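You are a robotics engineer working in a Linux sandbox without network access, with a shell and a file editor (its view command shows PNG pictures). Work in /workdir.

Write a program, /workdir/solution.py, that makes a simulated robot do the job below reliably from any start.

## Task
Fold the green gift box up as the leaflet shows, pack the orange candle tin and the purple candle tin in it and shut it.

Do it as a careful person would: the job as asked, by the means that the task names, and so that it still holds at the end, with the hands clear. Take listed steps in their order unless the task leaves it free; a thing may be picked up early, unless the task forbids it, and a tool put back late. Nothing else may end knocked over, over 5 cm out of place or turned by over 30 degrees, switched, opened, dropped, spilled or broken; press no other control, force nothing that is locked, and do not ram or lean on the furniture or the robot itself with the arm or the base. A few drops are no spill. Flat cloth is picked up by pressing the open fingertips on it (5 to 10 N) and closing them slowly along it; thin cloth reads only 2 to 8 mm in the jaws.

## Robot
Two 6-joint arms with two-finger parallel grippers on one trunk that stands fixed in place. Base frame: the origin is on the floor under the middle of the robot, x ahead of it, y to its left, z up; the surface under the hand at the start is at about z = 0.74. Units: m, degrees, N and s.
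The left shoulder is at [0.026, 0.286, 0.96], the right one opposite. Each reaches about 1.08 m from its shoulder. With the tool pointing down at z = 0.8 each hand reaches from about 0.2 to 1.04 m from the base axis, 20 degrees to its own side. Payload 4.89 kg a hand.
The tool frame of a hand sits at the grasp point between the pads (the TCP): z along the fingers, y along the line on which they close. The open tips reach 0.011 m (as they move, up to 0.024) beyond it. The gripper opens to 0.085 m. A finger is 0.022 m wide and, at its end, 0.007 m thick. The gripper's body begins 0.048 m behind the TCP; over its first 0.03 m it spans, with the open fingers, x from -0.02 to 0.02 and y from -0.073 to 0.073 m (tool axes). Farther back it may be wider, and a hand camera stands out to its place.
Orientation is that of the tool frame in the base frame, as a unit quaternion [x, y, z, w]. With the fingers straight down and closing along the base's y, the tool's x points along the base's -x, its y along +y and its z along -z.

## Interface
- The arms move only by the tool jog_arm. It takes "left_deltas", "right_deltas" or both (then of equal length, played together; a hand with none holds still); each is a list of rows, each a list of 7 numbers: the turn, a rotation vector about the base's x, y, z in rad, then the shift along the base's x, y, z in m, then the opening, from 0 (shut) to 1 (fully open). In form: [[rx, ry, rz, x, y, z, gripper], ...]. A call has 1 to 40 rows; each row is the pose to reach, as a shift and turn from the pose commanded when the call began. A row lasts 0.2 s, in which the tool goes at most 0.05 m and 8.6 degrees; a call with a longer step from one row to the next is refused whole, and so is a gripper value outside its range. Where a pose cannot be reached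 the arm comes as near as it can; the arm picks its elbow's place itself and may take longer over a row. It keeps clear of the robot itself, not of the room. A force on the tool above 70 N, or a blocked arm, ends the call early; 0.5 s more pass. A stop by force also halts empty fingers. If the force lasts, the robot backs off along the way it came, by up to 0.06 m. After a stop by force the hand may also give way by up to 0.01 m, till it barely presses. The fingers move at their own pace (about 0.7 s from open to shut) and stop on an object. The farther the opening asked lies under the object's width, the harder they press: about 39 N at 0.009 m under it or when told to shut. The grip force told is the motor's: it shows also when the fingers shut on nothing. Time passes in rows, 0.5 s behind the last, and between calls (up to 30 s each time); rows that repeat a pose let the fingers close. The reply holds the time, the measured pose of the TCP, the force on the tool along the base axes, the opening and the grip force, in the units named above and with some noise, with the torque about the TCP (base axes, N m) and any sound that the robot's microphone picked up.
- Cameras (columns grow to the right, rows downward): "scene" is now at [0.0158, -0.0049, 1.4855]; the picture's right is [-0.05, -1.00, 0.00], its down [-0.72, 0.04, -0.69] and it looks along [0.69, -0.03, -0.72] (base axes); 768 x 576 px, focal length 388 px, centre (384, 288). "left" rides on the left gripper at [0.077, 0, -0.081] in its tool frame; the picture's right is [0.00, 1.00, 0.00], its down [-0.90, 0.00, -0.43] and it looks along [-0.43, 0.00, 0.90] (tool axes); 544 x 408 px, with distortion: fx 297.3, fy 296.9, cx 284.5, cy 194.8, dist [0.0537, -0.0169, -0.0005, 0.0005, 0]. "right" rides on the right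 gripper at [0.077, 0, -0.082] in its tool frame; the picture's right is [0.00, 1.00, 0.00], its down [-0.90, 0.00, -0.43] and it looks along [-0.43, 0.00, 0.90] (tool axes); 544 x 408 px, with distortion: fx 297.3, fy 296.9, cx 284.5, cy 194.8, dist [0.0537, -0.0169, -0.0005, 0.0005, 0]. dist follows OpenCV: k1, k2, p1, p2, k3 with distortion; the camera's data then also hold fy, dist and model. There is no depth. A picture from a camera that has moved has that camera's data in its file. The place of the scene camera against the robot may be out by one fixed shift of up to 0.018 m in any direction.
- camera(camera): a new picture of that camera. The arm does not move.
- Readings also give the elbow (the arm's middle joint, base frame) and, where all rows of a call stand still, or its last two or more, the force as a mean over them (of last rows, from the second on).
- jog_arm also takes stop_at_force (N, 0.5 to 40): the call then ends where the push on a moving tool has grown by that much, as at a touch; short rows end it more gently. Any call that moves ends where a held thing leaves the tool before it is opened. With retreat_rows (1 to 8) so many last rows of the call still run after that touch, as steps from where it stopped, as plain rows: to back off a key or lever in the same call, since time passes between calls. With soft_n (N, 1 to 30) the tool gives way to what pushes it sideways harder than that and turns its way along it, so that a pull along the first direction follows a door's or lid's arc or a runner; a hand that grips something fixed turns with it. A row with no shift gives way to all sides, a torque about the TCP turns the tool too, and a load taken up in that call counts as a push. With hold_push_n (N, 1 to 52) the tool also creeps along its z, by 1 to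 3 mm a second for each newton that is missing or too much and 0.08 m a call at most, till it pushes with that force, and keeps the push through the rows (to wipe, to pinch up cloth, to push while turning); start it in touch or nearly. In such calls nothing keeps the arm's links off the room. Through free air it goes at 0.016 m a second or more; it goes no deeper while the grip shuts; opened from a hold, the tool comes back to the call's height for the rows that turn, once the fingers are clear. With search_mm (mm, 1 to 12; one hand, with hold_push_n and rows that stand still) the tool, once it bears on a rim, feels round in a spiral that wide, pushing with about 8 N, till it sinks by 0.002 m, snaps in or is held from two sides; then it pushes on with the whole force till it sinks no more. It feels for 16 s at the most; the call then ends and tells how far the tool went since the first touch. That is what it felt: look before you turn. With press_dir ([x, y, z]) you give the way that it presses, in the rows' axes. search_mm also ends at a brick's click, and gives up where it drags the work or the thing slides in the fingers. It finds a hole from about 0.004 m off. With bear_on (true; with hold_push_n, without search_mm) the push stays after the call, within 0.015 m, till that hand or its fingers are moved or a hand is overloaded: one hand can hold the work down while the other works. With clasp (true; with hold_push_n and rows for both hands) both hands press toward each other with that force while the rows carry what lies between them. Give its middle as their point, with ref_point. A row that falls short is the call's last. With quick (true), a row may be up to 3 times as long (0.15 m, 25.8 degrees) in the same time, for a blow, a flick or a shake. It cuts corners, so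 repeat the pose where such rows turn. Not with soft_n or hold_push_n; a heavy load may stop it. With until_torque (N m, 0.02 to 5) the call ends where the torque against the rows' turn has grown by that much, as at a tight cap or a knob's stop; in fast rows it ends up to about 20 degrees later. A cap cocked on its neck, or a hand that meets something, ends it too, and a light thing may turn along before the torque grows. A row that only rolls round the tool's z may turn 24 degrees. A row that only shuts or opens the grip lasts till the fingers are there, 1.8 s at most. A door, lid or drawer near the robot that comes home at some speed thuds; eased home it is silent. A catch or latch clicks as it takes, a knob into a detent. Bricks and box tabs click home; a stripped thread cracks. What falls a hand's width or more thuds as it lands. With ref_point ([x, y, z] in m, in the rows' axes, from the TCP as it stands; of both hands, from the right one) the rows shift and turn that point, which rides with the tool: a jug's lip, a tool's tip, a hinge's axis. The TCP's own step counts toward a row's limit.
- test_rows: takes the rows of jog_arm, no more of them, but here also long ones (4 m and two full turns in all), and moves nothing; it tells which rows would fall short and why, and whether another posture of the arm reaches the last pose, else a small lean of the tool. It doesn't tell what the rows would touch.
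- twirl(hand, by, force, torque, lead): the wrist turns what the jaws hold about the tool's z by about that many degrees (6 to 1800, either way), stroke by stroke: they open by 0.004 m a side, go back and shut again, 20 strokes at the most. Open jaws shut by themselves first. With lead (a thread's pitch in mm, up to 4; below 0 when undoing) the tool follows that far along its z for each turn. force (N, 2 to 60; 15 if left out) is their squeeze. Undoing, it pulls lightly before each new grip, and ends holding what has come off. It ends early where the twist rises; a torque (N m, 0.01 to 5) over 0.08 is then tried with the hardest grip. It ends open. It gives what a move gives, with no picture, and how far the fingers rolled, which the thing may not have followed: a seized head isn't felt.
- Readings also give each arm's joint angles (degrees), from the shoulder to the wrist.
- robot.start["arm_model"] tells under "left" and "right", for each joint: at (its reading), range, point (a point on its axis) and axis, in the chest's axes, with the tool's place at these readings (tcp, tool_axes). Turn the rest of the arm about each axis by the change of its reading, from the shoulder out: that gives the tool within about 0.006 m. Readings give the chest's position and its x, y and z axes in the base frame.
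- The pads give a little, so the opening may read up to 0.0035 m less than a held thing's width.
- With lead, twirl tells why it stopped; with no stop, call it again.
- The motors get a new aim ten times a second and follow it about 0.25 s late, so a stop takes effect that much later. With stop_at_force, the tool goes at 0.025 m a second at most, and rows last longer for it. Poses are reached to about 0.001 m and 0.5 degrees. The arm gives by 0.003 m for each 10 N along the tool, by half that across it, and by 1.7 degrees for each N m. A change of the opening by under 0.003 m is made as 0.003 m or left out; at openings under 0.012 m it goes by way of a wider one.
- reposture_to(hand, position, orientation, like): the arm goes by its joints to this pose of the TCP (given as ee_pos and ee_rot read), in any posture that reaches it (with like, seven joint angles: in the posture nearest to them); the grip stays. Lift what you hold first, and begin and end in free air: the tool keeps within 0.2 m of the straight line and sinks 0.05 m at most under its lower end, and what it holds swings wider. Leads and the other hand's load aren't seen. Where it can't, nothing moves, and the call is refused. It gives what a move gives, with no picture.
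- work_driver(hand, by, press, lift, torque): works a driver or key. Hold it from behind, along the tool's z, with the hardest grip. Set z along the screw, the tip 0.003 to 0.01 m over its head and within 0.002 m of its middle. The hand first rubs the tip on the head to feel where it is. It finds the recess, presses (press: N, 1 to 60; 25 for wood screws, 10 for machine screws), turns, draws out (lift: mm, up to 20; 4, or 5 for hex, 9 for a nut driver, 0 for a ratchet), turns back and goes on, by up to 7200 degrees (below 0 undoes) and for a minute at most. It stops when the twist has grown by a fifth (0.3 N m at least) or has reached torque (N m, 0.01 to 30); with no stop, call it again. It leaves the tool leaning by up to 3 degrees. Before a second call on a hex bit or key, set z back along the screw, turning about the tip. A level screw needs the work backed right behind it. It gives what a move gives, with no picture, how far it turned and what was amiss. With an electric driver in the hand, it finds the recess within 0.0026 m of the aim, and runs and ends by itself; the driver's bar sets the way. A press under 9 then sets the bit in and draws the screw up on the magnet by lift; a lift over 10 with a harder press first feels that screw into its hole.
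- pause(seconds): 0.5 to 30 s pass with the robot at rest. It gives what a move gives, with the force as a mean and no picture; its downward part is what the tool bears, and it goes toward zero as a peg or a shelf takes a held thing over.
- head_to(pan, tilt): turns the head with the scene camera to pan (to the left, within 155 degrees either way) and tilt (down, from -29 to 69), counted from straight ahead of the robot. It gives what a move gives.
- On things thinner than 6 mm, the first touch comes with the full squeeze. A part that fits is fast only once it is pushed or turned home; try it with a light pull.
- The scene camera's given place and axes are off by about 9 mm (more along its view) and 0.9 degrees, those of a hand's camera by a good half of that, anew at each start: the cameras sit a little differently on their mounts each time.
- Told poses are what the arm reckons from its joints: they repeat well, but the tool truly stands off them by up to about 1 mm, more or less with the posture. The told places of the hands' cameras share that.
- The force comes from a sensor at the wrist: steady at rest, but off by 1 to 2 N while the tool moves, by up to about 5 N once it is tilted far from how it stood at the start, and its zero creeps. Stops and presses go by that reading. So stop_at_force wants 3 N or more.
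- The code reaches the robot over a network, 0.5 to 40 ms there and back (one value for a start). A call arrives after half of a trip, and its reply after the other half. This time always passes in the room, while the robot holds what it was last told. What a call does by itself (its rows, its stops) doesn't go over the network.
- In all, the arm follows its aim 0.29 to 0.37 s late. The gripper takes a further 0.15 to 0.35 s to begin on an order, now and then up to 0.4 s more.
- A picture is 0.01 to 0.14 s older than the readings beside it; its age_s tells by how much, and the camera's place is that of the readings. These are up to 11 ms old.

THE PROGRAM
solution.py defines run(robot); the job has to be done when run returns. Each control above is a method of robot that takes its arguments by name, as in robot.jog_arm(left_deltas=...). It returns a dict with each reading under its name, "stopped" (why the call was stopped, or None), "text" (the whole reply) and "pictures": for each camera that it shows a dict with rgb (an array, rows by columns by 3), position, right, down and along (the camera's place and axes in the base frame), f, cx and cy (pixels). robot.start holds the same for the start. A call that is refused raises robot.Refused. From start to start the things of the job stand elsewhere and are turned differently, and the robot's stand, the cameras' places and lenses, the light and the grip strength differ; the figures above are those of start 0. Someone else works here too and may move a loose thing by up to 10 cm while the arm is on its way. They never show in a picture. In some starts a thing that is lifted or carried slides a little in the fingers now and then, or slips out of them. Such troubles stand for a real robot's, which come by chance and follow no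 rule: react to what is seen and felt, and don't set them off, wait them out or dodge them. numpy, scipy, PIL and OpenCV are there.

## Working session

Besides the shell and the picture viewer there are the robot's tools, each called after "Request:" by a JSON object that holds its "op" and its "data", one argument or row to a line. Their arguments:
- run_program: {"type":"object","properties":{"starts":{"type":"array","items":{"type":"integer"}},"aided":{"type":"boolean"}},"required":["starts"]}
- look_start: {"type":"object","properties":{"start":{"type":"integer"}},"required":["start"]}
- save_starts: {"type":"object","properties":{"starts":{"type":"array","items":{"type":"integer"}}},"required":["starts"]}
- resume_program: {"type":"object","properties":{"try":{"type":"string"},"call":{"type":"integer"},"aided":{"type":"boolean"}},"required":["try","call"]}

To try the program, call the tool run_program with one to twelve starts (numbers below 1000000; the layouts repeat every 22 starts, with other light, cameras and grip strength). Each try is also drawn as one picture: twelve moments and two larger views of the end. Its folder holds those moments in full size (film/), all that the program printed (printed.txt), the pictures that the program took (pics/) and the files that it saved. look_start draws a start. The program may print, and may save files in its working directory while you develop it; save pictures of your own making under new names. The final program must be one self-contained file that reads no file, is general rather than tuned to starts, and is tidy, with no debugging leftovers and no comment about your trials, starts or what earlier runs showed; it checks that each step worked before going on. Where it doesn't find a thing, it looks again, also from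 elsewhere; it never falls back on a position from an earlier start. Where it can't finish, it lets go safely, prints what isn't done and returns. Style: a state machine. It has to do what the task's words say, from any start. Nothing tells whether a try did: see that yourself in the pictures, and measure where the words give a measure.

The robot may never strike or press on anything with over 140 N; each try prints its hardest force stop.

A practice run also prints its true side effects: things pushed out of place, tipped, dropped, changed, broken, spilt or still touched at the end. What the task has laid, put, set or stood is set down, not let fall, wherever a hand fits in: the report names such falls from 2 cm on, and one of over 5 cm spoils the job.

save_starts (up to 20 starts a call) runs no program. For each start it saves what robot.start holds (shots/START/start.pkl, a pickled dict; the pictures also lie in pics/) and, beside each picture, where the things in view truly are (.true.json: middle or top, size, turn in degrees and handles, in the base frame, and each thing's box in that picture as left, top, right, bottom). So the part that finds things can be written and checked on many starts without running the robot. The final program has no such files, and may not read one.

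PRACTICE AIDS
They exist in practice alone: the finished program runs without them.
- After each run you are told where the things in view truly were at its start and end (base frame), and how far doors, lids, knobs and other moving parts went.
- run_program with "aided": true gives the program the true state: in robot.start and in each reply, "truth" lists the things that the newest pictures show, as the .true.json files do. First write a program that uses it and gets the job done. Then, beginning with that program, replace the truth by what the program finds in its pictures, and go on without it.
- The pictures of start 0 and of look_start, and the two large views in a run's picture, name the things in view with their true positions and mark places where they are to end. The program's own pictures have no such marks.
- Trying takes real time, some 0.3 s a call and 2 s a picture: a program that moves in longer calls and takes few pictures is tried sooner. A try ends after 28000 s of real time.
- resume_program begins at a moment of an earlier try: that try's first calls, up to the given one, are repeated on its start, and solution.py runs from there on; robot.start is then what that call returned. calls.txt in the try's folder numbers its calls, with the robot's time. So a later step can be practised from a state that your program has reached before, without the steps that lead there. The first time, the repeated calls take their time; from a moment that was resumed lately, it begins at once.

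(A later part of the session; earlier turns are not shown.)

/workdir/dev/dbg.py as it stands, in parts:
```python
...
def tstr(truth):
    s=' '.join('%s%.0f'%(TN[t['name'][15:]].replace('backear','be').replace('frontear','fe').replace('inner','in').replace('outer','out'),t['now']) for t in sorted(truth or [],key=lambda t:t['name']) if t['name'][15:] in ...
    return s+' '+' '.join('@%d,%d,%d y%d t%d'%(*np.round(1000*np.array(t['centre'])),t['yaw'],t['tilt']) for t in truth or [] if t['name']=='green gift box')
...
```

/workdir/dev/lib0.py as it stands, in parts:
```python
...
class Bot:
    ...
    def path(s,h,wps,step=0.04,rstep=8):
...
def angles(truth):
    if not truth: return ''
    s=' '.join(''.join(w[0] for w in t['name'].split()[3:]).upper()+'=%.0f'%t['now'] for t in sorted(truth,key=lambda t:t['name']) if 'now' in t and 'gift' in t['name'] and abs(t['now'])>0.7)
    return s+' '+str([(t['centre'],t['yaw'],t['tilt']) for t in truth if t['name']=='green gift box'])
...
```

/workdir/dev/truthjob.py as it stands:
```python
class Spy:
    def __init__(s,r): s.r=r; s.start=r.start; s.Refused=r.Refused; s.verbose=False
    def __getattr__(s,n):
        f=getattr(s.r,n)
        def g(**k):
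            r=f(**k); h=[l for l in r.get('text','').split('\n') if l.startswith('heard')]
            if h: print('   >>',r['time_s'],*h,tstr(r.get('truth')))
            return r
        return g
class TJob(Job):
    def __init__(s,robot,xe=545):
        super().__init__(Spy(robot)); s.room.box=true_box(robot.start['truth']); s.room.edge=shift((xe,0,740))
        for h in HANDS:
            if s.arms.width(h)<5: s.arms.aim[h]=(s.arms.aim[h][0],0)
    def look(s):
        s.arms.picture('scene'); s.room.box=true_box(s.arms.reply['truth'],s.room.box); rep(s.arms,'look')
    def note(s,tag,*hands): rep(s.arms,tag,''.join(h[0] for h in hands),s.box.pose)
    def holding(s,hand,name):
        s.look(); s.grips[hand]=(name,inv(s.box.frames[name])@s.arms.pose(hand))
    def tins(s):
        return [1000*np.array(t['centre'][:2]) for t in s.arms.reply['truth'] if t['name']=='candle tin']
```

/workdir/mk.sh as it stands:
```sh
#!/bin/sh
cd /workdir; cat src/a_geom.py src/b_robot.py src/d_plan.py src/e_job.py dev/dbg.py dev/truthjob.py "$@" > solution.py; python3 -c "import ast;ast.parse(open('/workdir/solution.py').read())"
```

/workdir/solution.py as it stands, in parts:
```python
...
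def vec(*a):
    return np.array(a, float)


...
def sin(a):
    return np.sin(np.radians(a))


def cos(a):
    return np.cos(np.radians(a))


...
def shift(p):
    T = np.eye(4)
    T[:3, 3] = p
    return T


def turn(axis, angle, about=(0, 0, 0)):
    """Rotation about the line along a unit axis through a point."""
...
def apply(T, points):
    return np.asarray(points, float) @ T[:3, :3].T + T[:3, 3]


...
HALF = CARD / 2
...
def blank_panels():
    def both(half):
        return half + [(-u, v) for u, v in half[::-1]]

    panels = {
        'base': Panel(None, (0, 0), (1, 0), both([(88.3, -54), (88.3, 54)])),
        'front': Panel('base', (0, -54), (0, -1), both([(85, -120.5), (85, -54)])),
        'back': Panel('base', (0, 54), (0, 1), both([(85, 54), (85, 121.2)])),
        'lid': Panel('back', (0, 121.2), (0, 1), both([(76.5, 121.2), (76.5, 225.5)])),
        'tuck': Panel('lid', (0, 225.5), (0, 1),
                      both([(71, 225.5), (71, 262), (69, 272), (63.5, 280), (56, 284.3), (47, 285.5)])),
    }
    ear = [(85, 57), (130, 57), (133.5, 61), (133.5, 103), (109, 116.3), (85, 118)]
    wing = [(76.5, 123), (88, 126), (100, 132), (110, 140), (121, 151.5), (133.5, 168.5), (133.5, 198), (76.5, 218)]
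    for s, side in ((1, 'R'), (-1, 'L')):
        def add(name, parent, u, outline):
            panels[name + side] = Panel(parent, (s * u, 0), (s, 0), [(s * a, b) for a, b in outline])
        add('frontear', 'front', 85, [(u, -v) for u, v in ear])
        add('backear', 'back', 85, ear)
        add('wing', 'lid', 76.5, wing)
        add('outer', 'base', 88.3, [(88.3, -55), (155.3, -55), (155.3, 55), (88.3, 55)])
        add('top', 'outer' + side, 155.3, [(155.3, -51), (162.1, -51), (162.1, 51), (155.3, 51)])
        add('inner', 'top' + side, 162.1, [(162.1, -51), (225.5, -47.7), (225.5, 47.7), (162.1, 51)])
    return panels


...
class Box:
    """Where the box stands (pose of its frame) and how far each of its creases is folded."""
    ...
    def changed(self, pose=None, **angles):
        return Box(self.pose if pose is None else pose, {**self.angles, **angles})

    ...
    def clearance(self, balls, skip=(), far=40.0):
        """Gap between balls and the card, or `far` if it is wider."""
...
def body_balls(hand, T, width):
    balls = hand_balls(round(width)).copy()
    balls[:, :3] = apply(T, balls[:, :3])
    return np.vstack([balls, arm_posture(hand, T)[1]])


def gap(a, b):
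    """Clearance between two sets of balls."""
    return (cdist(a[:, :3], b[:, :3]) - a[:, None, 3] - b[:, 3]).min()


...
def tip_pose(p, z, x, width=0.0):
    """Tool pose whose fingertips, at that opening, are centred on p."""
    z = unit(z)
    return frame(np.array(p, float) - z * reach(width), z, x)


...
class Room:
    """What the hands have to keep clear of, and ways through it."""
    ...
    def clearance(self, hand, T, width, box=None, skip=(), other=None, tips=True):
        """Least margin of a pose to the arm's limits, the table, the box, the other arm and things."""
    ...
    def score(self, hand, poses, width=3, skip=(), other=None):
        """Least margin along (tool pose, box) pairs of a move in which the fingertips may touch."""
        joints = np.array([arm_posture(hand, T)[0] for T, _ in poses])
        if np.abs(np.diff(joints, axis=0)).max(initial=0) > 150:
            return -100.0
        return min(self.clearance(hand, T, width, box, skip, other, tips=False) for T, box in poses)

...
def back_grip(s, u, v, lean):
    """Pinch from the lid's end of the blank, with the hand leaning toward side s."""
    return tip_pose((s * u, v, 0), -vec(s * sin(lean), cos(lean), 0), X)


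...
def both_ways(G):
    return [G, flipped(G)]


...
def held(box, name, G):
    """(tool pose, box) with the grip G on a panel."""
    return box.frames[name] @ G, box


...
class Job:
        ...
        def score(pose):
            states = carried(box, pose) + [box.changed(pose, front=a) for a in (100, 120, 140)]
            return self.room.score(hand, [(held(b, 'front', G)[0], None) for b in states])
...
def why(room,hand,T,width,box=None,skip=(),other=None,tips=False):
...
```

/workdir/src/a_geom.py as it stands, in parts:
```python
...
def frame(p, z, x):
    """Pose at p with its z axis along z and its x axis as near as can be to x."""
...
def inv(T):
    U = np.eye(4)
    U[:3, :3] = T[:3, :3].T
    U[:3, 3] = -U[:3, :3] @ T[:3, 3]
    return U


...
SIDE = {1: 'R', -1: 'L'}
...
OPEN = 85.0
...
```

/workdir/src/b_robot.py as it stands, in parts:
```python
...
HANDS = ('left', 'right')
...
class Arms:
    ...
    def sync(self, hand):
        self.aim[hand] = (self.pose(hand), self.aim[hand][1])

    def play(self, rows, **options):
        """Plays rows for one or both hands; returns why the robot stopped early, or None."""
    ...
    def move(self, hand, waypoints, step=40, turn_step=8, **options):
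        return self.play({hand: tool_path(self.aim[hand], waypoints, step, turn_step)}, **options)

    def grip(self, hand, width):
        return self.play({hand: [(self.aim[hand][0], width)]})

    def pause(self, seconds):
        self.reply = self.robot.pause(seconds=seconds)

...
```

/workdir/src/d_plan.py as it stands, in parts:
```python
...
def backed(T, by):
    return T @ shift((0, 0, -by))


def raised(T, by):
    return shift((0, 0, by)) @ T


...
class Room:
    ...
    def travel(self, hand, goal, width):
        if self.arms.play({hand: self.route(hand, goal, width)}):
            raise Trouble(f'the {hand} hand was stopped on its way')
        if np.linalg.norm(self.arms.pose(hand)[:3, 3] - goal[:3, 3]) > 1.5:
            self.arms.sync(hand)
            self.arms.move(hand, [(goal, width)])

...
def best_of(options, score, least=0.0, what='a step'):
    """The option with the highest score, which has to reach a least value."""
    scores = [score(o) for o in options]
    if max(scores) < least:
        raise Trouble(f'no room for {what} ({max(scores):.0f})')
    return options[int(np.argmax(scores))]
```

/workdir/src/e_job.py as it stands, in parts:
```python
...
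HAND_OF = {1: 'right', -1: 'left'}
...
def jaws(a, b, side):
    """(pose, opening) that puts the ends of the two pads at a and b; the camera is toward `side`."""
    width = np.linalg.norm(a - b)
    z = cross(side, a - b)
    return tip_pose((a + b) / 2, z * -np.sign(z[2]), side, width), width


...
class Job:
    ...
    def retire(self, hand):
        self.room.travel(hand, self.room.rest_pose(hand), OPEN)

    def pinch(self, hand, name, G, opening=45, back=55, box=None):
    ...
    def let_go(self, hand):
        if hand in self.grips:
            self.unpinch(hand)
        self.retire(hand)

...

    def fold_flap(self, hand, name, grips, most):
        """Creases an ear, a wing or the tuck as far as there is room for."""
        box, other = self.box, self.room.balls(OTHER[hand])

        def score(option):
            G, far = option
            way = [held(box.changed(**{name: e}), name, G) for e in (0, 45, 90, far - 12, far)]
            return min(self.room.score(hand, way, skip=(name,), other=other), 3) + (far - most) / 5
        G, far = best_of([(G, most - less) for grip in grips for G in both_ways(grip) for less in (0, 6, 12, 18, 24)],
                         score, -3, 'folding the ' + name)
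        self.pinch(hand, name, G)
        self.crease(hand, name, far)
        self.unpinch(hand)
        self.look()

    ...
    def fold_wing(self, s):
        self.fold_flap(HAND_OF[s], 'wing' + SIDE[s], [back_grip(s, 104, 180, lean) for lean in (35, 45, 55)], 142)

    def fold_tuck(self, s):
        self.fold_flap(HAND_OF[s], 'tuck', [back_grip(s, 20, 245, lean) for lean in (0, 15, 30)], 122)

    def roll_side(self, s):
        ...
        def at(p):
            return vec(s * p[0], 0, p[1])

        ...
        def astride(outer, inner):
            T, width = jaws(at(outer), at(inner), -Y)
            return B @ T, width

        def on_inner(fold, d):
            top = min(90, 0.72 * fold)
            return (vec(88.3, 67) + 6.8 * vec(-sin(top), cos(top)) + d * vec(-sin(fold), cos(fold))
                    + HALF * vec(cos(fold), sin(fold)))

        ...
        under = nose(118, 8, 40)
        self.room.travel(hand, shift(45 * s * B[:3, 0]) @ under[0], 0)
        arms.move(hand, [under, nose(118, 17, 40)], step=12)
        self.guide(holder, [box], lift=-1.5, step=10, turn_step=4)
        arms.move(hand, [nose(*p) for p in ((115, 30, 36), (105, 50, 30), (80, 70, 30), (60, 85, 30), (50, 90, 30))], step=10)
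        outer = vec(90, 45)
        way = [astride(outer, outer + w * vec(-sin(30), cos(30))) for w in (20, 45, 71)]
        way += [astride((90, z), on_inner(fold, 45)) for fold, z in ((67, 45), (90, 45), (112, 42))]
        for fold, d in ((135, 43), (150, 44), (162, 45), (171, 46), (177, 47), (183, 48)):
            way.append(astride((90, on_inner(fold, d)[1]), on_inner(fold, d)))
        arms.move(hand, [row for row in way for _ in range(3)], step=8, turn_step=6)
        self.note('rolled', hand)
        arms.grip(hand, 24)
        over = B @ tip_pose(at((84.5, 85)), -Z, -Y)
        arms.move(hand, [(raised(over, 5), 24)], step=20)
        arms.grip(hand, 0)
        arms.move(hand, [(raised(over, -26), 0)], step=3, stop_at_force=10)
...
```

```bash
cd /workdir; cat > dev/t3.py <<'E'
import sys; sys.path.insert(0,'/workdir')
from solution import *
import itertools
class A: pass
room=Room(A()); 
FOLD=dict(front=89,back=89,**{n+s:90 for n in('outer','top','inner','frontear','backear') for s in'LR'})
def tinballs(p):
    return np.array([(p[0]+r*cos(a),p[1]+r*sin(a),p[2]+z,5.5) for z in(5.5,16.5) for r,n in((22,20),(12,8)) for a in np.arange(n)*360/n])
box=Box(shift((635,0,741.45))@turn(Z,-90),FOLD); B=box.pose; room.edge=shift((545,0,740))
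res=[]
for u1,v1 in((-38,8),(-40,12),(-42,14)):
  tb=tinballs(apply(B,(u1,v1,1.45))); res=[]
  for u,v,th in itertools.product(range(10,24,2),range(-14,12,2),range(0,41,5)):
    T=B@tip_pose((u,v,HALF+11),-Z,vec(sin(th),-cos(th),0),55)
    b=body_balls('right',T,59)
    c=min(box.clearance(b,('base',)),gap(b,tb),np.hypot(u-u1,v-v1)-55)
    res.append((round(c,1),u,v,th))
  print((u1,v1),sorted(res)[::-1][:6])
for u in(10,14,16,18): print(u,[round(box.clearance(body_balls('left',B@tip_pose((-u,v,HALF+11),-Z,-Y,55),59),('base',)),1) for v in(4,8,12)])
for xe in (545,645):
  room.edge=shift((xe,0,740))
  for inside in (70,110):
    box=Box(shift((xe+inside,0,741.45))@turn(Z,-90),FOLD)
    print('xe',xe,inside)
    for u,v,lean in itertools.product((104,114),(182,),(45,55,65,75)):
      for G in both_ways(back_grip(1,u,v,lean)):
        r=[round(room.score('right',[held(box.changed(wingR=e),'wingR',G) for e in es],skip=('wingR',))) for es in((0,20,45,90),(124,),(133,),(142,))]
        if r[0]>0: print(' wing',u,v,lean,np.sign(G[0,0]),r,why(room,'right',held(box.changed(wingR=142),'wingR',G)[0],3,box.changed(wingR=142),('wingR',)))
    box=box.changed(wingL=85,wingR=85)
    for u,v,lean in itertools.product((20,),(250,),(0,20,40,55)):
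      for G in both_ways(back_grip(1,u,v,lean)):
        r=[round(room.score('right',[held(box.changed(tuck=e),'tuck',G) for e in es],skip=('tuck',))) for es in((0,20,45,90),(105,),(120,),(135,))]
        if r[0]>0: print(' tuck',u,v,lean,np.sign(G[0,0]),r,why(room,'right',held(box.changed(tuck=120),'tuck',G)[0],3,box.changed(tuck=120),('tuck',)))
E
python3 dev/t3.py
```

```text
(-38, 8) [(np.float64(3.7), 20, -6, 35), (np.float64(3.4), 18, -10, 30), (np.float64(3.3), 16, -14, 25), (np.float64(3.2), 18, -8, 30), (np.float64(2.7), 20, -4, 35), (np.float64(2.7), 18, -6, 35)]
(-40, 12) [(np.float64(4.9), 14, -14, 20), (np.float64(4.7), 16, -10, 25), (np.float64(4.7), 16, -12, 25), (np.float64(4.5), 16, -8, 30), (np.float64(4.5), 16, -8, 25), (np.float64(4.4), 18, -8, 30)]
(-42, 14) [(np.float64(5.9), 14, -10, 25), (np.float64(5.8), 12, -14, 20), (np.float64(5.4), 16, -8, 30), (np.float64(5.4), 14, -12, 20), (np.float64(5.4), 14, -14, 20), (np.float64(5.3), 14, -12, 25)]
10 [np.float64(-7.2), np.float64(-11.2), np.float64(-15.2)]
14 [np.float64(-7.2), np.float64(-11.2), np.float64(-15.2)]
16 [np.float64(-7.2), np.float64(-11.2), np.float64(-15.2)]
18 [np.float64(-7.2), np.float64(-11.2), np.float64(-15.2)]
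xe 545 70
 wing 104 182 45 1.0 [27, 25, 16, 1] post 28 q=[ 36  40  86 127 134  87] table 140 lid 5 tuck 1
 wing 104 182 55 1.0 [17, 22, 19, 8] post 18 q=[ 38  43  86 127 144  91] table 114 lid 9 tuck 8
 wing 104 182 65 1.0 [8, 12, 8, 8] post 8 q=[ 40  46  85 126 154  95] table 89 
 wing 114 182 45 1.0 [27, 31, 23, 7] post 28 q=[ 37  40  85 126 134  88] table 140 lid 11 tuck 7
 wing 114 182 55 1.0 [17, 21, 18, 14] post 18 q=[ 39  43  85 126 144  92] table 115 
 wing 114 182 65 1.0 [8, 12, 8, 8] post 8 q=[ 41  46  85 124 154  97] table 89 
 tuck 20 250 0 1.0 [24, -5, -95, -141] post -7 q=[  34   78   78  280  119 -108] table -112 base 1 front -1 frontearR 2 outerR -1 topR 9 innerR 9
 tuck 20 250 0 -1.0 [24, -5, -95, -141] post -7 q=[ 34  78  78 280 119  72] table -112 base 1 front -1 frontearR 2 outerR -1 innerR 9
 tuck 20 250 20 1.0 [17, 1, -37, -152] post -9 q=[  24   75   90  282   91 -101] table -111 front -1 frontearR 5 outerR 4 topR 3 innerR 4
 tuck 20 250 20 -1.0 [17, 1, -37, -152] post -9 q=[ 24  75  90 282  91  79] table -111 front -1 frontearR 5 outerR 4 topR 3 innerR 4
 tuck 20 250 40 1.0 [11, -2, -72, -123] post -9 q=[ 13  72  95 282  61 -97] table -90 front 10 frontearR 12 wingR -1 outerR 7 topR 5 innerR 6
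 tuck 20 250 40 -1.0 [11, -2, -72, -123] post -9 q=[ 13  72  95 282  61  83] table -90 front 10 frontearR 12 wingR -1 outerR 7 topR 5 innerR 6
xe 545 110
 wing 104 182 45 1.0 [27, 25, 16, 1] post 28 q=[ 34  43  80 126 134  84] table 140 lid 5 tuck 1
 wing 104 182 55 1.0 [17, 23, 19, 8] post 18 q=[ 36  46  80 128 144  87] table 114 lid 9 tuck 8
 wing 104 182 65 1.0 [8, 13, 9, 8] post 8 q=[ 38  50  80 128 154  91] table 89 
 wing 114 182 45 1.0 [27, 32, 23, 7] post 28 q=[ 35  43  80 125 134  85] table 140 lid 11 tuck 7
 wing 114 182 55 1.0 [17, 22, 19, 14] post 18 q=[ 37  46  80 126 144  89] table 115 
 wing 114 182 65 1.0 [8, 13, 9, 8] post 8 q=[ 39  50  79 126 154  92] table 89 
 tuck 20 250 0 1.0 [28, -36, -98, -153] post -2 q=[  31   80   72  275  117 -106] table -112 base 10 front -1 frontearR 11 outerR 8 topR 9
 tuck 20 250 0 -1.0 [28, -36, -98, -153] post -2 q=[ 31  80  72 275 117  74] table -112 base 10 front -1 frontearR 11 outerR 9
 tuck 20 250 20 1.0 [21, -26, -95, -152] post -5 q=[  22   76   84  278   89 -100] table -111 front -1 frontearR 5 outerR 4 topR 3 innerR 4
 tuck 20 250 20 -1.0 [21, -26, -95, -152] post -5 q=[ 22  76  84 278  89  80] table -111 front -1 frontearR 5 outerR 4 topR 3 innerR 4
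 tuck 20 250 40 1.0 [11, -25, -90, -123] post -4 q=[ 12  73  88 277  60 -96] table -90 front 10 frontearR 12 wingR -1 outerR 7 topR 5 innerR 6
 tuck 20 250 40 -1.0 [11, -25, -90, -123] post -4 q=[ 12  73  88 277  60  84] table -90 front 10 frontearR 12 wingR -1 outerR 7 topR 5 innerR 6
xe 645 70
 wing 104 182 45 1.0 [27, 25, 16, 1] post 28 q=[ 31  49  70 124 134  81] table 140 lid 5 tuck 1
 wing 104 182 55 1.0 [17, 24, 20, 8] post 18 q=[ 34  52  70 127 144  83] table 114 lid 9 tuck 8
 wing 104 182 65 1.0 [8, 15, 10, 8] post 8 q=[ 35  55  70 130 154  84] table 89 
 wing 114 182 45 1.0 [27, 33, 23, 7] post 28 q=[ 32  49  70 123 134  82] table 140 lid 11 tuck 7
 wing 114 182 55 1.0 [17, 24, 20, 14] post 18 q=[ 34  52  70 126 144  84] table 115 
 wing 114 182 65 1.0 [8, 15, 10, 8] post 8 q=[ 36  55  70 128 154  86] table 89 
 tuck 20 250 0 1.0 [33, 8, -40, -143] post 6 q=[  28   83   62  267  115 -105] table -113 front -1 frontearR 12 outerR 8 topR 9
 tuck 20 250 0 -1.0 [33, 8, -40, -143] post 6 q=[ 28  83  62 267 115  75] table -113 front -1
 tuck 20 250 20 1.0 [27, 13, -28, -152] post 3 q=[ 19  79  74 270  87 -99] table -111 front -1 frontearR 5 outerR 4 topR 3 innerR 4
 tuck 20 250 20 -1.0 [27, 13, -28, -152] post 3 q=[ 19  79  74 270  87  81] table -111 front -1 frontearR 5 outerR 4 topR 3 innerR 4
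 tuck 20 250 40 1.0 [11, 3, -43, -122] post 4 q=[ 10  76  77 269  59 -96] table -90 front 10 frontearR 12 wingR -1 outerR 7 topR 5 innerR 6
 tuck 20 250 40 -1.0 [11, 3, -43, -122] post 4 q=[ 10  76  77 269  59  84] table -90 front 10 frontearR 12 wingR -1 outerR 7 topR 5 innerR 6
xe 645 110
 wing 104 182 45 1.0 [27, 25, 16, 1] post 28 q=[ 30  53  62 122 134  79] table 140 lid 5 tuck 1
 wing 104 182 55 1.0 [17, 25, 20, 8] post 18 q=[ 32  56  62 126 144  80] table 114 lid 9 tuck 8
 wing 104 182 65 1.0 [7, 16, 11, 8] post 8 q=[ 34  59  63 130 154  80] table 89 
 wing 114 182 45 1.0 [27, 33, 23, 7] post 28 q=[ 31  53  62 121 134  80] table 140 lid 11 tuck 7
 wing 114 182 55 1.0 [17, 24, 20, 14] post 18 q=[ 33  56  62 125 144  81] table 115 
 wing 114 182 65 1.0 [8, 16, 10, 8] post 8 q=[ 35  59  62 128 154  82] table 89 
 tuck 20 250 0 1.0 [27, -27, -99, -155] post 11 q=[  27   86   53  262  113 -104] table -114 front -1 frontearR 12 outerR 8 topR 9
 tuck 20 250 0 -1.0 [27, -27, -99, -155] post 11 q=[ 27  86  53 262 113  76] table -114 front -1
 tuck 20 250 20 1.0 [31, -17, -95, -152] post 8 q=[ 18  81  66 265  86 -99] table -111 front -1 frontearR 5 outerR 4 topR 3 innerR 4
 tuck 20 250 20 -1.0 [31, -17, -95, -152] post 8 q=[ 18  81  66 265  86  81] table -111 front -1 frontearR 5 outerR 4 topR 3 innerR 4
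 tuck 20 250 40 1.0 [11, -23, -90, -122] post 10 q=[ 10  79  69 263  59 -95] table -90 front 10 frontearR 12 wingR -1 outerR 7 topR 5 innerR 6
 tuck 20 250 40 -1.0 [11, -23, -90, -122] post 10 q=[ 10  79  69 263  59  85] table -90 front 10 frontearR 12 wingR -1 outerR 7 topR 5 innerR 6
```

```bash
cd /workdir; python3 - <<'E'
import re
s=open('src/e_job.py').read()
s=s.replace("[back_grip(s, 104, 180, lean) for lean in (35, 45, 55)], 142)","[back_grip(s, 113, 182, lean) for lean in (50, 55)], 142)")
s=s.replace("[back_grip(s, 20, 245, lean) for lean in (0, 15, 30)], 122)","[back_grip(s, 15, 252, lean) for lean in (0, 15)], 110)")
i=s.index("        for fold, d in ((135, 43), (150, 44)")
s=s[:i]+'''        way += [astride((90, on_inner(fold, 43)[1]), on_inner(fold, 43)) for fold in (135, 150)]
        arms.move(hand, [row for row in way for _ in range(3)], step=8, turn_step=6)
        arms.grip(holder, 35)
        arms.move(hand, [astride((90, 27), (90 - w, 27)) for w in (25, 20, 16, 12, 9) for _ in range(4)])
        arms.grip(hand, 3)
        self.note('rolled', hand)
        arms.grip(hand, 24)
        over = B @ tip_pose(at((84.5, 80)), -Z, -Y)
        arms.move(hand, [(raised(over, 8), 24)], step=20)
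        arms.grip(hand, 0)
        arms.move(hand, [(raised(over, -26), 0)], step=3, stop_at_force=22)
        self.note('pressed', hand)
        arms.move(hand, [(raised(over, 20), 0)])
        self.room.box = box.changed(**{name + SIDE[s]: 90 for name in ('outer', 'top', 'inner', 'frontear', 'backear')})

    def steady(self, s):
        """The hand of side s bears down on the outer edge of its side wall."""
        hand = HAND_OF[s]
        T = self.box.pose @ tip_pose((s * 93, -15, 67), -vec(s * sin(20), 0, cos(20)), s * X, 30)
        self.room.travel(hand, raised(T, 25), 30)
        self.arms.move(hand, [(raised(T, 2), 30)], step=10)
        self.arms.play({hand: [self.arms.aim[hand]] * 6}, hold_push_n=15, bear_on=True, press_dir=[0, 0, -1])
        self.note('steady', hand)

    def unsteady(self, s):
        hand = HAND_OF[s]
        self.arms.move(hand, [(raised(self.arms.aim[hand][0], 30), 30)], step=15)
        self.arms.sync(hand)
        self.retire(hand)

    def pack(self, s, tin, first):
        """Sets a tin down in the box; the first one is then slid aside to make room."""
        arms, room, B, hand = self.arms, self.room, self.box.pose, HAND_OF[s]
        spot, angle, lean = ((s * 13, 9), 0, 15) if first else ((s * 16, -8), 27 * s, 4)
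        tilt = turn(Z, angle) @ turn(X, lean) @ frame((0, 0, 0), -Z, -Y)
        down = B @ tip_pose((*spot, HALF + 10), tilt[:3, 2], tilt[:3, 0], 55)
        T = tip_pose((*tin, room.table + 10), down[:3, 2], down[:3, 0], 55)
        room.travel(hand, raised(T, 60), OPEN)
        arms.move(hand, [(T, OPEN)], step=15)
        arms.grip(hand, 50)
        arms.move(hand, [(raised(T, 110), 50)], step=25)
        room.travel(hand, raised(down, 110), 50)
        arms.move(hand, [(raised(down, 10), 50)], step=20)
        arms.move(hand, [(raised(down, -3), 50)], step=3, stop_at_force=4)
        self.note('set', hand)
        arms.grip(hand, 60)
        arms.move(hand, [(raised(down, 85), 60)], step=20)
        if first:
            self.steady(-s)
            push = [B @ tip_pose((s * u, 9, z), down[:3, 2], down[:3, 0])
                    for u, z in ((-28, 90), (-28, 9), (6, 9), (-3, 12), (-3, 90))]
            arms.move(hand, [(push[0], 0)] * 5)
            arms.move(hand, [(T, 0) for T in push[1:]], step=10)
            self.unsteady(-s)
        self.retire(hand)

    def shut(self, hand):
        """Takes the lid's front edge between the fingers, squeezes the tuck in and lowers it into the box."""
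        arms, box = self.arms, self.box
        B, tuck, upright = box.pose, box.angles['tuck'], 90 - box.angles['back']
        side = X if hand == 'right' else -X

        def points(lid, tuck):
            F = box.changed(np.eye(4), lid=lid + upright, tuck=tuck).frames
            return apply(F['lid'], (0, 225.5 - 35, -HALF)), apply(F['tuck'], (0, 225.5 + 35, -HALF))

        def pushing(lid, tilt, width=84):
            a = points(lid, tuck)[0]
            return B @ jaws(a, a - width * vec(0, cos(tilt), sin(tilt)), side)[0], width

        def squeezing(lid, tuck):
            T, width = jaws(*points(lid, tuck), side)
            return B @ T, width
        start = pushing(box.angles['lid'] - upright - 8, -25)
        self.room.travel(hand, backed(start[0], 65), 84)
        arms.move(hand, [start], step=20)
        self.note('behind', hand)
        arms.move(hand, [pushing(lid, -25) for lid in (0, 13, 26, 38)], step=10)
        self.note('pushed', hand)
        for lid, t in ((38, tuck), (40, 70), (42, 85), (44, 97), (46, 108), (50, 118), (56, 120), (64, 116)):
            arms.move(hand, [squeezing(lid, t)] * 3, step=8, turn_step=5)
            self.note(f'{lid},{t}', hand)
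        arms.move(hand, [pushing(66, 20, 50), pushing(68, 5, 55)], step=4, turn_step=3)
        self.note('open', hand)
        arms.move(hand, [pushing(lid, t, 55) for lid, t in ((78, -10), (86, -18))], step=6, turn_step=4)
        self.note('down', hand)
        arms.move(hand, [pushing(99, -18, 55)], step=3, stop_at_force=8)
        self.note('home', hand)
        arms.pause(15)
        self.note('held', hand)
        arms.move(hand, [(raised(arms.aim[hand][0], 30), 55)], step=3)
        self.note('off', hand)
        self.retire(hand)
'''
open('src/e_job.py','w').write(s)
E
cat > dev/e26.py <<'E'
ONLY=('back','lid','tuck','wingL','wingR','topL','topR')
def run(robot):
    J=TJob(robot); J.room.box=Box(J.box.pose,dict(front=89,back=89,**{n+s:90 for n in('outer','top','inner','frontear','backear') for s in'LR'}))
    J.retire('left'); J.unpinch=None; J.arms.move('right',[(backed(J.arms.aim['right'][0],60),35)]); J.retire('right'); J.look()
    J.pack(-1,(921,158),True); J.look(); print([apply(inv(J.box.pose),(*t,0))[:2] for t in J.tins()])
    J.pack(1,(765,-329),False); J.look(); print([apply(inv(J.box.pose),(*t,0))[:2] for t in J.tins()])
    J.steady(1); J.fold_wing(-1); J.retire('left'); J.unsteady(1); J.look()
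    J.steady(-1); J.fold_wing(1); J.fold_tuck(1); J.retire('right'); J.look()
E
./mk.sh dev/e26.py; tail -1 runs/038_start10/calls.txt
```

```text
153 408.5 s pause
```

Request:
{"op": "resume_program", "data": {
  "try": "038_start10",
  "call": 153,
  "aided": true
}}

```text
start 10: the program crashed; ended at 521 s after 43 calls; force stops 0; side effects: gift box left dust is still touched; gift box right roll is still touched; picture: runs/040_start10/film.png
truly, at the start (base frame, m): green gift box middle [0.75, -0.037, 0.741], turned -88.0 degrees; candle tin middle [0.921, 0.158, 0.751], turned 178.0 degrees; green gift box inside top [0.754, -0.037, 0.743], turned -88.0 degrees; candle tin middle [0.765, -0.329, 0.751], turned -92.0 degrees; green gift box left inner wall middle [0.744, 0.158, 0.741], turned to 0.0 degrees (shut 90.0, open 0.0); green gift box left front ear middle [0.661, 0.069, 0.741], turned to -0.0 degrees (shut 90.0, open 0.0); green gift box left wall top middle [0.745, 0.121, 0.741], turned to 0.0 degrees (shut 90.0, open 0.0); green gift box left outer wall middle [0.746, 0.085, 0.741], turned to -0.0 degrees (shut 90.0, open 0.0); dome nut middle [0.675, -0.655, 0.758], turned -90.0 degrees; green gift box left back ear middle [0.833, 0.074, 0.741], turned to 0.0 degrees (shut 90.0, open 0.0); green gift box front wall middle [0.663, -0.04, 0.741], turned to 0.0 degrees (shut 90.0, open 0.0); green gift box back wall middle [0.838, -0.035, 0.741], turned to -0.0 degrees (shut 90.0, open 0.0); green gift box left lid wing middle [0.92, 0.07, 0.741], turned to 0.0 degrees (shut 90.0, open 0.0); new cartridge middle [0.773, -0.635, 0.774], turned -90.0 degrees
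truly, at the end (base frame, m): green gift box middle [0.676, 0.004, 0.741], turned -94.0 degrees; candle tin middle [0.686, 0.046, 0.754], turned 166.0 degrees; green gift box inside top [0.68, 0.003, 0.743], turned -94.0 degrees; candle tin middle [0.668, -0.011, 0.754], turned -93.0 degrees; green gift box right wall top middle [0.67, -0.081, 0.809], turned to 80.4 degrees (shut 90.0, open 0.0); green gift box left lid wing middle [0.712, 0.082, 0.861], turned to 82.5 degrees (shut 90.0, open 0.0); green gift box right outer wall middle [0.67, -0.084, 0.775], turned to 90.1 degrees (shut 90.0, open 0.0); green gift box right inner wall middle [0.67, -0.077, 0.777], turned to 98.9 degrees (shut 90.0, open 0.0); green gift box right lid wing middle [0.723, -0.102, 0.861], turned to -0.2 degrees (shut 90.0, open 0.0); green gift box left wall top middle [0.682, 0.089, 0.809], turned to 87.3 degrees (shut 90.0, open 0.0); green gift box lid middle [0.731, 0.0, 0.861], turned to -0.4 degrees (shut 90.0, open 0.0); green gift box left inner wall middle [0.682, 0.085, 0.776], turned to 92.1 degrees (shut 90.0, open 0.0); green gift box left outer wall middle [0.683, 0.092, 0.775], turned to 89.6 degrees (shut 90.0, open 0.0); green gift box tuck flap middle [0.732, 0.0, 0.943], turned to -1.1 degrees (shut 90.0, open 0.0); green gift box left front ear middle [0.652, 0.091, 0.774], turned to 89.5 degrees (shut 90.0, open 0.0); green gift box front wall middle [0.622, 0.008, 0.775], turned to 89.5 degrees (shut 90.0, open 0.0)
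truly, parts that move: green gift box left inner wall turns from 90 (shut) to 0 (open) degrees: 0 at the start, 0 to 101.6 on the way, 92.1 at the end; green gift box left front ear turns from 90 (shut) to 0 (open) degrees: -0 at the start, -0 to 89.8 on the way, 89.5 at the end; green gift box left wall top turns from 90 (shut) to 0 (open) degrees: 0 at the start, 0 to 87.4 on the way, 87.3 at the end; green gift box left outer wall turns from 90 (shut) to 0 (open) degrees: -0 at the start, -0 to 90.3 on the way, 89.6 at the end; green gift box left back ear turns from 90 (shut) to 0 (open) degrees: 0 at the start, 0 to 89.8 on the way, 89.5 at the end; green gift box front wall turns from 90 (shut) to 0 (open) degrees: 0 at the start, 0 to 89.5 on the way, 89.5 at the end; green gift box back wall turns from 90 (shut) to 0 (open) degrees: -0 at the start, -0 to 89.4 on the way, 89.2 at the end; green gift box left lid wing turns from 90 (shut) to 0 (open) degrees: 0 at the start, -1.9 to 129.8 on the way, 82.5 at the end
look | wingL-1 topL87 topR80 @666,2,741 y-90 t0 
set l[-12   9  12] F[0 1 1] w55 | back89 topL87 topR80 @666,2,741 y-90 t0 stopped in row 5 (left
steady r[ 93 -14  66] F[ 0 -3 13] w30 | back89 wingL-1 topL87 topR80 tuck-1 @666,2,741 y-90 t0 
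look | wingL-1 topL87 topR80 @674,4,741 y-94 t0 
[array([-42.5,   6. ]), array([325.8, 114. ])]
set r[16 -8 13] F[1 0 1] w55 | back89 topL87 lid-1 topR80 @674,4,741 y-94 t0 stopped in row 5 (righ
look | wingL-1 topL87 topR80 @674,4,741 y-94 t0 
[array([-42.5,   6. ]), array([15.5, -6.9])]
steady r[ 93 -15  67] F[-2 -3 14] w30 | back89 topL87 lid-1 topR80 tuck-1 @674,4,741 y-94 t0 
pinch l[-113   57  129] F[ 3 -2  2] w3 | wingL-2 topL87 topR80 @674,4,741 y-94 t0 
crease l[-54  28 130] F[-2 -1  4] w3 | wingL130 topL87 topR80 tuck-1 @675,4,741 y-94 t0 
Traceback (most recent call last):
  File "solution.py", line 898, in run
    J.steady(1); J.fold_wing(-1); J.retire('left'); J.unsteady(1); J.look()
                 ~~~~~~~~~~~^^^^
  File "solution.py", line 695, in fold_wing
    self.fold_flap(HAND_OF[s], 'wing' + SIDE[s], [back_grip(s, 113, 182, lean) for lean in (50, 55)], 142)
    ~~~~~~~~~~~~~~^^^^^^^^^^^^^^^^^^^^^^^^^^^^^^^^^^^^^^^^^^^^^^^^^^^^^^^^^^^^^^^^^^^^^^^^^^^^^^^^^^^^^^^^
  File "solution.py", line 687, in fold_flap
    self.unpinch(hand)
    ~~~~~~~~~~~~^^^^^^
TypeError: 'NoneType' object is not callable
```

```bash
cd /workdir; python3 - <<'E'
s=open('dev/truthjob.py').read()
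s=s.replace("            return r\n","""            if s.verbose: print('     .',n,*[h[0]+str(np.round(1000*np.array(r[h+'_ee_pos'])).astype(int))+str(np.round(r[h+'_wrist_force']).astype(int)) for h in HANDS if h+'_deltas' in k],tstr(r.get('truth')))
            return r
""")
open('dev/truthjob.py','w').write(s)
E
cat > dev/e27.py <<'E'
ONLY=('back','lid')
def run(robot):
    J=TJob(robot); J.room.box=Box(J.box.pose,dict(front=89,back=89,**{n+s:90 for n in('outer','top','inner','frontear','backear') for s in'LR'}))
    J.retire('left'); J.arms.move('right',[(backed(J.arms.aim['right'][0],60),35)]); J.retire('right'); J.look()
    J.arms.robot.verbose=True
    m=J.arms.move
    def mv(h,w,**k):
        for x in w: r=m(h,[x],**k)
        return r
    J.arms.move=mv
    J.pack(-1,(921,158),True); J.look(); print([apply(inv(J.box.pose),(*t,0))[:2] for t in J.tins()])
E
./mk.sh dev/e27.py
```

```text
(no output)
```

Request:
{"op": "resume_program", "data": {
  "try": "038_start10",
  "call": 153,
  "aided": true
}}

```text
start 10: the program ran to its end; ended at 469 s after 30 calls; force stops 0; side effects: none; picture: runs/041_start10/film.png
truly, at the start (base frame, m): green gift box middle [0.75, -0.037, 0.741], turned -88.0 degrees; candle tin middle [0.921, 0.158, 0.751], turned 178.0 degrees; green gift box inside top [0.754, -0.037, 0.743], turned -88.0 degrees; candle tin middle [0.765, -0.329, 0.751], turned -92.0 degrees; green gift box left inner wall middle [0.744, 0.158, 0.741], turned to 0.0 degrees (shut 90.0, open 0.0); green gift box left front ear middle [0.661, 0.069, 0.741], turned to -0.0 degrees (shut 90.0, open 0.0); green gift box left wall top middle [0.745, 0.121, 0.741], turned to 0.0 degrees (shut 90.0, open 0.0); green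 gift box left outer wall middle [0.746, 0.085, 0.741], turned to -0.0 degrees (shut 90.0, open 0.0); dome nut middle [0.675, -0.655, 0.758], turned -90.0 degrees; green gift box left back ear middle [0.833, 0.074, 0.741], turned to 0.0 degrees (shut 90.0, open 0.0); green gift box front wall middle [0.663, -0.04, 0.741], turned to 0.0 degrees (shut 90.0, open 0.0); green gift box back wall middle [0.838, -0.035, 0.741], turned to -0.0 degrees (shut 90.0, open 0.0); green gift box left lid wing middle [0.92, 0.07, 0.741], turned to 0.0 degrees (shut 90.0, open 0.0); new cartridge middle [0.773, -0.635, 0.774], turned -90.0 degrees
truly, at the end (base frame, m): green gift box middle [0.675, 0.004, 0.741], turned -95.0 degrees; candle tin middle [0.69, 0.048, 0.754], turned 173.0 degrees; green gift box inside top [0.679, 0.004, 0.743], turned -95.0 degrees; candle tin middle [0.765, -0.329, 0.751], turned -92.0 degrees; green gift box right lid wing middle [0.724, -0.102, 0.861], turned to -0.2 degrees (shut 90.0, open 0.0); green gift box left lid wing middle [0.742, 0.1, 0.861], turned to -1.0 degrees (shut 90.0, open 0.0); green gift box right wall top middle [0.668, -0.081, 0.809], turned to 80.3 degrees (shut 90.0, open 0.0); green gift box left wall top middle [0.683, 0.089, 0.809], turned to 87.3 degrees (shut 90.0, open 0.0); green gift box left front ear middle [0.652, 0.091, 0.774], turned to 89.5 degrees (shut 90.0, open 0.0); dome nut middle [0.675, -0.655, 0.758], turned -90.0 degrees; green gift box right outer wall middle [0.668, -0.084, 0.775], turned to 89.7 degrees (shut 90.0, open 0.0); green gift box left outer wall middle [0.683, 0.092, 0.775], turned to 89.6 degrees (shut 90.0, open 0.0); green gift box right inner wall middle [0.668, -0.077, 0.777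], turned to 99.0 degrees (shut 90.0, open 0.0); green gift box left inner wall middle [0.682, 0.085, 0.776], turned to 92.1 degrees (shut 90.0, open 0.0); green gift box right back ear middle [0.699, -0.084, 0.774], turned to 89.5 degrees (shut 90.0, open 0.0); new cartridge middle [0.773, -0.635, 0.774], turned -90.0 degrees
truly, parts that move: green gift box left inner wall turns from 90 (shut) to 0 (open) degrees: 0 at the start, 0 to 92.1 on the way, 92.1 at the end; green gift box left front ear turns from 90 (shut) to 0 (open) degrees: -0 at the start, -0 to 89.5 on the way, 89.5 at the end; green gift box left wall top turns from 90 (shut) to 0 (open) degrees: 0 at the start, 0 to 87.3 on the way, 87.3 at the end; green gift box left outer wall turns from 90 (shut) to 0 (open) degrees: -0 at the start, -0 to 89.6 on the way, 89.6 at the end; green gift box left back ear turns from 90 (shut) to 0 (open) degrees: 0 at the start, 0 to 89.5 on the way, 89.5 at the end; green gift box front wall turns from 90 (shut) to 0 (open) degrees: 0 at the start, 0 to 89.5 on the way, 89.5 at the end; green gift box back wall turns from 90 (shut) to 0 (open) degrees: -0 at the start, -0 to 89.4 on the way, 89 at the end; green gift box left lid wing turns from 90 (shut) to 0 (open) degrees: 0 at the start, -1 to 0 on the way, -1 at the end
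look |  @666,2,741 y-90 t0 
     . jog_arm l[915 157 829][0 0 0] back89 @666,2,741 y-90 t0
     . jog_arm l[916 157 770][0 0 0] back89 @666,2,741 y-90 t0
     . jog_arm l[916 158 769][0 0 0] back89 @666,2,741 y-90 t0
     . jog_arm l[916 158 879][ 0  0 -1] back89 @666,2,741 y-90 t0
     . jog_arm l[670  14 883][ 0  1 -1] back89 @666,2,741 y-90 t0
     . jog_arm l[670  15 782][ 0  0 -1] back89 @666,2,741 y-90 t0
     . jog_arm l[670  15 772][ 0 -1  1] back89 @666,2,741 y-90 t0
set l[-13  10  12] F[1 0 1] w55 | back89 @666,2,741 y-90 t0 stopped in row 5 (left
     . jog_arm l[670  15 773][1 0 0] back89 @666,2,741 y-90 t0
     . jog_arm l[669  15 857][ 0  0 -1] back89 @666,2,741 y-90 t0
     . jog_arm r[651 -98 855][0 1 0] back89 @666,2,741 y-90 t0
     . jog_arm r[651 -98 832][-1  1  1] back89 @666,2,741 y-90 t0
     . jog_arm r[652 -98 830][-2  1 15] back89 @666,2,741 y-90 t0
steady r[ 92 -14  66] F[-1 -2 12] w30 | back89 @666,2,741 y-90 t0 
     . jog_arm l[674 -21 855][0 0 0] back88 lid-6 @666,2,741 y-90 t0
     . jog_arm l[674 -21 854][0 0 0] back88 lid-6 @666,2,741 y-90 t0
     . jog_arm l[674 -21 854][ 0 -1  1] back88 lid-6 @667,2,741 y-90 t0
     . jog_arm l[674 -21 854][ 0 -1  1] back88 lid-6 @667,2,741 y-90 t0
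     . jog_arm l[674 -21 854][ 0 -1  0] back88 lid-6 @667,2,741 y-90 t0
     . jog_arm l[674 -20 774][-3  0  2] back86 lid-6 @673,4,741 y-94 t0
     . jog_arm l[673  13 773][-2 -2  0] back87 @673,4,741 y-94 t0
     . jog_arm l[674   5 776][-2  1  0] back88 @675,4,742 y-95 t0
     . jog_arm l[674   4 855][0 0 0] back89 lid-2 @675,4,741 y-95 t0
     . jog_arm r[651 -98 851][-1  1  1] back89 lid-2 @675,4,742 y-95 t0
     . jog_arm r[ 520 -380 1020][0 1 0] back89 lid-2 @675,4,742 y-95 t0
     . jog_arm l[ 519  380 1020][-1  0  0]  @675,4,741 y-95 t0
     . camera  @675,4,741 y-95 t0
look |  @675,4,741 y-95 t0 
[array([-45.1,  11.1]), array([323.9, 118.7])]
```

```bash
cd /workdir; python3 - <<'E'
s=open('src/e_job.py').read()
s=s.replace("tip_pose((s * u, 9, z), down[:3, 2], down[:3, 0])","tip_pose((s * u, 9, z), tilt[:3, 2], tilt[:3, 0])")
s=s.replace("s * X, 30)\n        self.room.travel(hand, raised(T, 25), 30)\n        self.arms.move(hand, [(raised(T, 2), 30)], step=10)","s * X, 46)\n        self.room.travel(hand, raised(T, 25), 46)\n        self.arms.move(hand, [(raised(T, 2), 46)], step=10)")
s=s.replace("[(raised(self.arms.aim[hand][0], 30), 30)], step=15)","[(raised(self.arms.aim[hand][0], 30), 46)], step=15)")
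s=s.replace('''    def fold_flap(self''','''    def hold_tuck(self, s):
        hand = HAND_OF[s]
        G = best_of(both_ways(back_grip(s, 42, 256, 40)), lambda G: s * G[0, 0] + self.room.score(
            hand, [held(self.box, 'tuck', G)], skip=('tuck',)))
        self.pinch(hand, 'tuck', G, 60, 60)

    def fold_flap(self''')
open('src/e_job.py','w').write(s)
E
cat > dev/e26.py <<'E'
ONLY=('back','lid','tuck','wingL','wingR')
def run(robot):
    J=TJob(robot); J.room.box=Box(J.box.pose,dict(front=89,back=89,**{n+s:90 for n in('outer','top','inner','frontear','backear') for s in'LR'}))
    J.retire('left'); J.arms.move('right',[(backed(J.arms.aim['right'][0],60),35)]); J.retire('right'); J.look()
    J.pack(-1,(921,158),True); J.look(); print([apply(inv(J.box.pose),(*t,0))[:2] for t in J.tins()])
    J.pack(1,(765,-329),False); J.look(); print([apply(inv(J.box.pose),(*t,0))[:2] for t in J.tins()])
    J.hold_tuck(1); J.fold_wing(-1); J.retire('left'); J.let_go('right'); J.look()
    J.hold_tuck(-1); J.fold_wing(1); J.retire('right'); J.let_go('left'); J.look()
    J.steady(-1); J.fold_tuck(1); J.retire('right'); J.look()
    J.shut('right'); J.unsteady(-1); J.look(); J.arms.pause(20); J.look()
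E
./mk.sh dev/e26.py
```

```text
(no output)
```

Request:
{"op": "resume_program", "data": {
  "try": "038_start10",
  "call": 153,
  "aided": true
}}

```text
start 10: the program crashed; ended at 596 s after 75 calls; force stops 0; side effects: gift box flap is still touched; gift box left roll is still touched; picture: runs/042_start10/film.png
truly, at the start (base frame, m): green gift box middle [0.75, -0.037, 0.741], turned -88.0 degrees; candle tin middle [0.921, 0.158, 0.751], turned 178.0 degrees; green gift box inside top [0.754, -0.037, 0.743], turned -88.0 degrees; candle tin middle [0.765, -0.329, 0.751], turned -92.0 degrees; green gift box left inner wall middle [0.744, 0.158, 0.741], turned to 0.0 degrees (shut 90.0, open 0.0); green gift box left front ear middle [0.661, 0.069, 0.741], turned to -0.0 degrees (shut 90.0, open 0.0); green gift box left wall top middle [0.745, 0.121, 0.741], turned to 0.0 degrees (shut 90.0, open 0.0); green gift box left outer wall middle [0.746, 0.085, 0.741], turned to -0.0 degrees (shut 90.0, open 0.0); dome nut middle [0.675, -0.655, 0.758], turned -90.0 degrees; green gift box left back ear middle [0.833, 0.074, 0.741], turned to 0.0 degrees (shut 90.0, open 0.0); green gift box front wall middle [0.663, -0.04, 0.741], turned to 0.0 degrees (shut 90.0, open 0.0); green gift box back wall middle [0.838, -0.035, 0.741], turned to -0.0 degrees (shut 90.0, open 0.0); green gift box left lid wing middle [0.92, 0.07, 0.741], turned to 0.0 degrees (shut 90.0, open 0.0); new cartridge middle [0.773, -0.635, 0.774], turned -90.0 degrees
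truly, at the end (base frame, m): green gift box middle [0.672, 0.002, 0.742], turned -90.0 degrees; candle tin middle [0.679, 0.046, 0.754], turned 173.0 degrees; green gift box inside top [0.676, 0.002, 0.743], turned -90.0 degrees; candle tin middle [0.665, -0.012, 0.754], turned -89.0 degrees; green gift box tuck flap middle [0.7, 0.002, 0.932], turned to 48.5 degrees (shut 90.0, open 0.0); green gift box left wall top middle [0.672, 0.087, 0.809], turned to 87.3 degrees (shut 90.0, open 0.0); green gift box left outer wall middle [0.672, 0.091, 0.775], turned to 89.7 degrees (shut 90.0, open 0.0); green gift box left inner wall middle [0.672, 0.083, 0.776], turned to 92.1 degrees (shut 90.0, open 0.0); green gift box left front ear middle [0.641, 0.087, 0.774], turned to 89.5 degrees (shut 90.0, open 0.0); green gift box left lid wing middle [0.7, 0.082, 0.86], turned to 84.6 degrees (shut 90.0, open 0.0); green gift box left back ear middle [0.702, 0.087, 0.774], turned to 89.5 degrees (shut 90.0, open 0.0); green gift box lid middle [0.725, 0.003, 0.861], turned to 2.4 degrees (shut 90.0, open 0.0); green gift box right lid wing middle [0.701, -0.077, 0.86], turned to 84.4 degrees (shut 90.0, open 0.0); green gift box front wall middle [0.618, 0.002, 0.775], turned to 89.5 degrees (shut 90.0, open 0.0); green gift box back wall middle [0.727, 0.002, 0.775], turned to 89.5 degrees (shut 90.0, open 0.0); green gift box right wall top middle [0.673, -0.083, 0.809], turned to 80.2 degrees (shut 90.0, open 0.0)
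truly, parts that move: green gift box left inner wall turns from 90 (shut) to 0 (open) degrees: 0 at the start, 0 to 92.1 on the way, 92.1 at the end; green gift box left front ear turns from 90 (shut) to 0 (open) degrees: -0 at the start, -0 to 89.5 on the way, 89.5 at the end; green gift box left wall top turns from 90 (shut) to 0 (open) degrees: 0 at the start, 0 to 87.3 on the way, 87.3 at the end; green gift box left outer wall turns from 90 (shut) to 0 (open) degrees: -0 at the start, -0 to 89.7 on the way, 89.7 at the end; green gift box left back ear turns from 90 (shut) to 0 (open) degrees: 0 at the start, 0 to 89.5 on the way, 89.5 at the end; green gift box front wall turns from 90 (shut) to 0 (open) degrees: 0 at the start, 0 to 89.5 on the way, 89.5 at the end; green gift box back wall turns from 90 (shut) to 0 (open) degrees: -0 at the start, -0 to 90.2 on the way, 89.5 at the end; green gift box left lid wing turns from 90 (shut) to 0 (open) degrees: 0 at the start, -1 to 142.3 on the way, 84.6 at the end
@667,2,741 y-90 t0 stopped in row 5 (righ
look | wingL-1 @667,2,741 y-90 t0 
[array([-44.,   9.]), array([14., -4.])]
pinch r[ 42  56 202] F[-2 -2  0] w3 | back89 wingL-1 @667,2,741 y-90 t0 
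pinch l[-114   56  127] F[ 3 -1  1] w3 | back90 @667,2,742 y-90 t0 
crease l[-48  33 128] F[0 0 3] w3 | back90 wingL142 @669,3,741 y-90 t0 
look | back90 wingL85 @669,3,742 y-90 t0 
look | wingL85 @669,2,741 y-90 t0 
pinch l[-42  55 202] F[ 2 -1  1] w3 | back90 wingL85 tuck-1 @669,2,741 y-90 t0 
pinch r[113  55 127] F[-3 -2  1] w3 | back90 wingL85 @669,2,742 y-90 t0 
crease r[ 48  32 128] F[1 2 1] w3 | back90 wingL84 wingR142 tuck-1 @670,2,741 y-90 t0 
look | back90 wingL84 wingR84 tuck-1 @670,2,742 y-90 t0 
look | wingL84 wingR84 @670,2,741 y-90 t0 
steady l[-93 -15  66] F[ 1 -2 12] w47 | back90 wingL85 wingR84 tuck-1 @670,2,741 y-90 t0 
pinch r[ 15  54 199] F[-1  0  0] w3 | back90 wingL85 wingR84 @670,2,741 y-90 t0 
Traceback (most recent call last):
  File "solution.py", line 907, in run
    J.steady(-1); J.fold_tuck(1); J.retire('right'); J.look()
                  ~~~~~~~~~~~^^^
  File "solution.py", line 704, in fold_tuck
    self.fold_flap(HAND_OF[s], 'tuck', [back_grip(s, 15, 252, lean) for lean in (0, 15)], 110)
    ~~~~~~~~~~~~~~^^^^^^^^^^^^^^^^^^^^^^^^^^^^^^^^^^^^^^^^^^^^^^^^^^^^^^^^^^^^^^^^^^^^^^^^^^^^
  File "solution.py", line 692, in fold_flap
    self.crease(hand, name, far)
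    ~~~~~~~~~~~^^^^^^^^^^^^^^^^^
  File "solution.py", line 576, in crease
    self.guide(hand, [box.changed(**{hinge: a}) for a in steps(box.angles[hinge], most)], lift)
    ~~~~~~~~~~^^^^^^^^^^^^^^^^^^^^^^^^^^^^^^^^^^^^^^^^^^^^^^^^^^^^^^^^^^^^^^^^^^^^^^^^^^^^^^^^^
  File "solution.py", line 570, in guide
    self.arms.move(hand, [(raised(b.frames[name] @ G, lift), 0) for b in boxes], **kw)
    ~~~~~~~~~~~~~~^^^^^^^^^^^^^^^^^^^^^^^^^^^^^^^^^^^^^^^^^^^^^^^^^^^^^^^^^^^^^^^^^^^^
  File "solution.py", line 337, in move
    return self.play({hand: tool_path(self.aim[hand], waypoints, step, turn_step)}, **options)
           ~~~~~~~~~^^^^^^^^^^^^^^^^^^^^^^^^^^^^^^^^^^^^^^^^^^^^^^^^^^^^^^^^^^^^^^^^^^^^^^^^^^
  File "solution.py", line 331, in play
    raise Trouble(f'the {h} hand did not get where it was sent')
<run_path>.Trouble: the right hand did not get where it was sent
```

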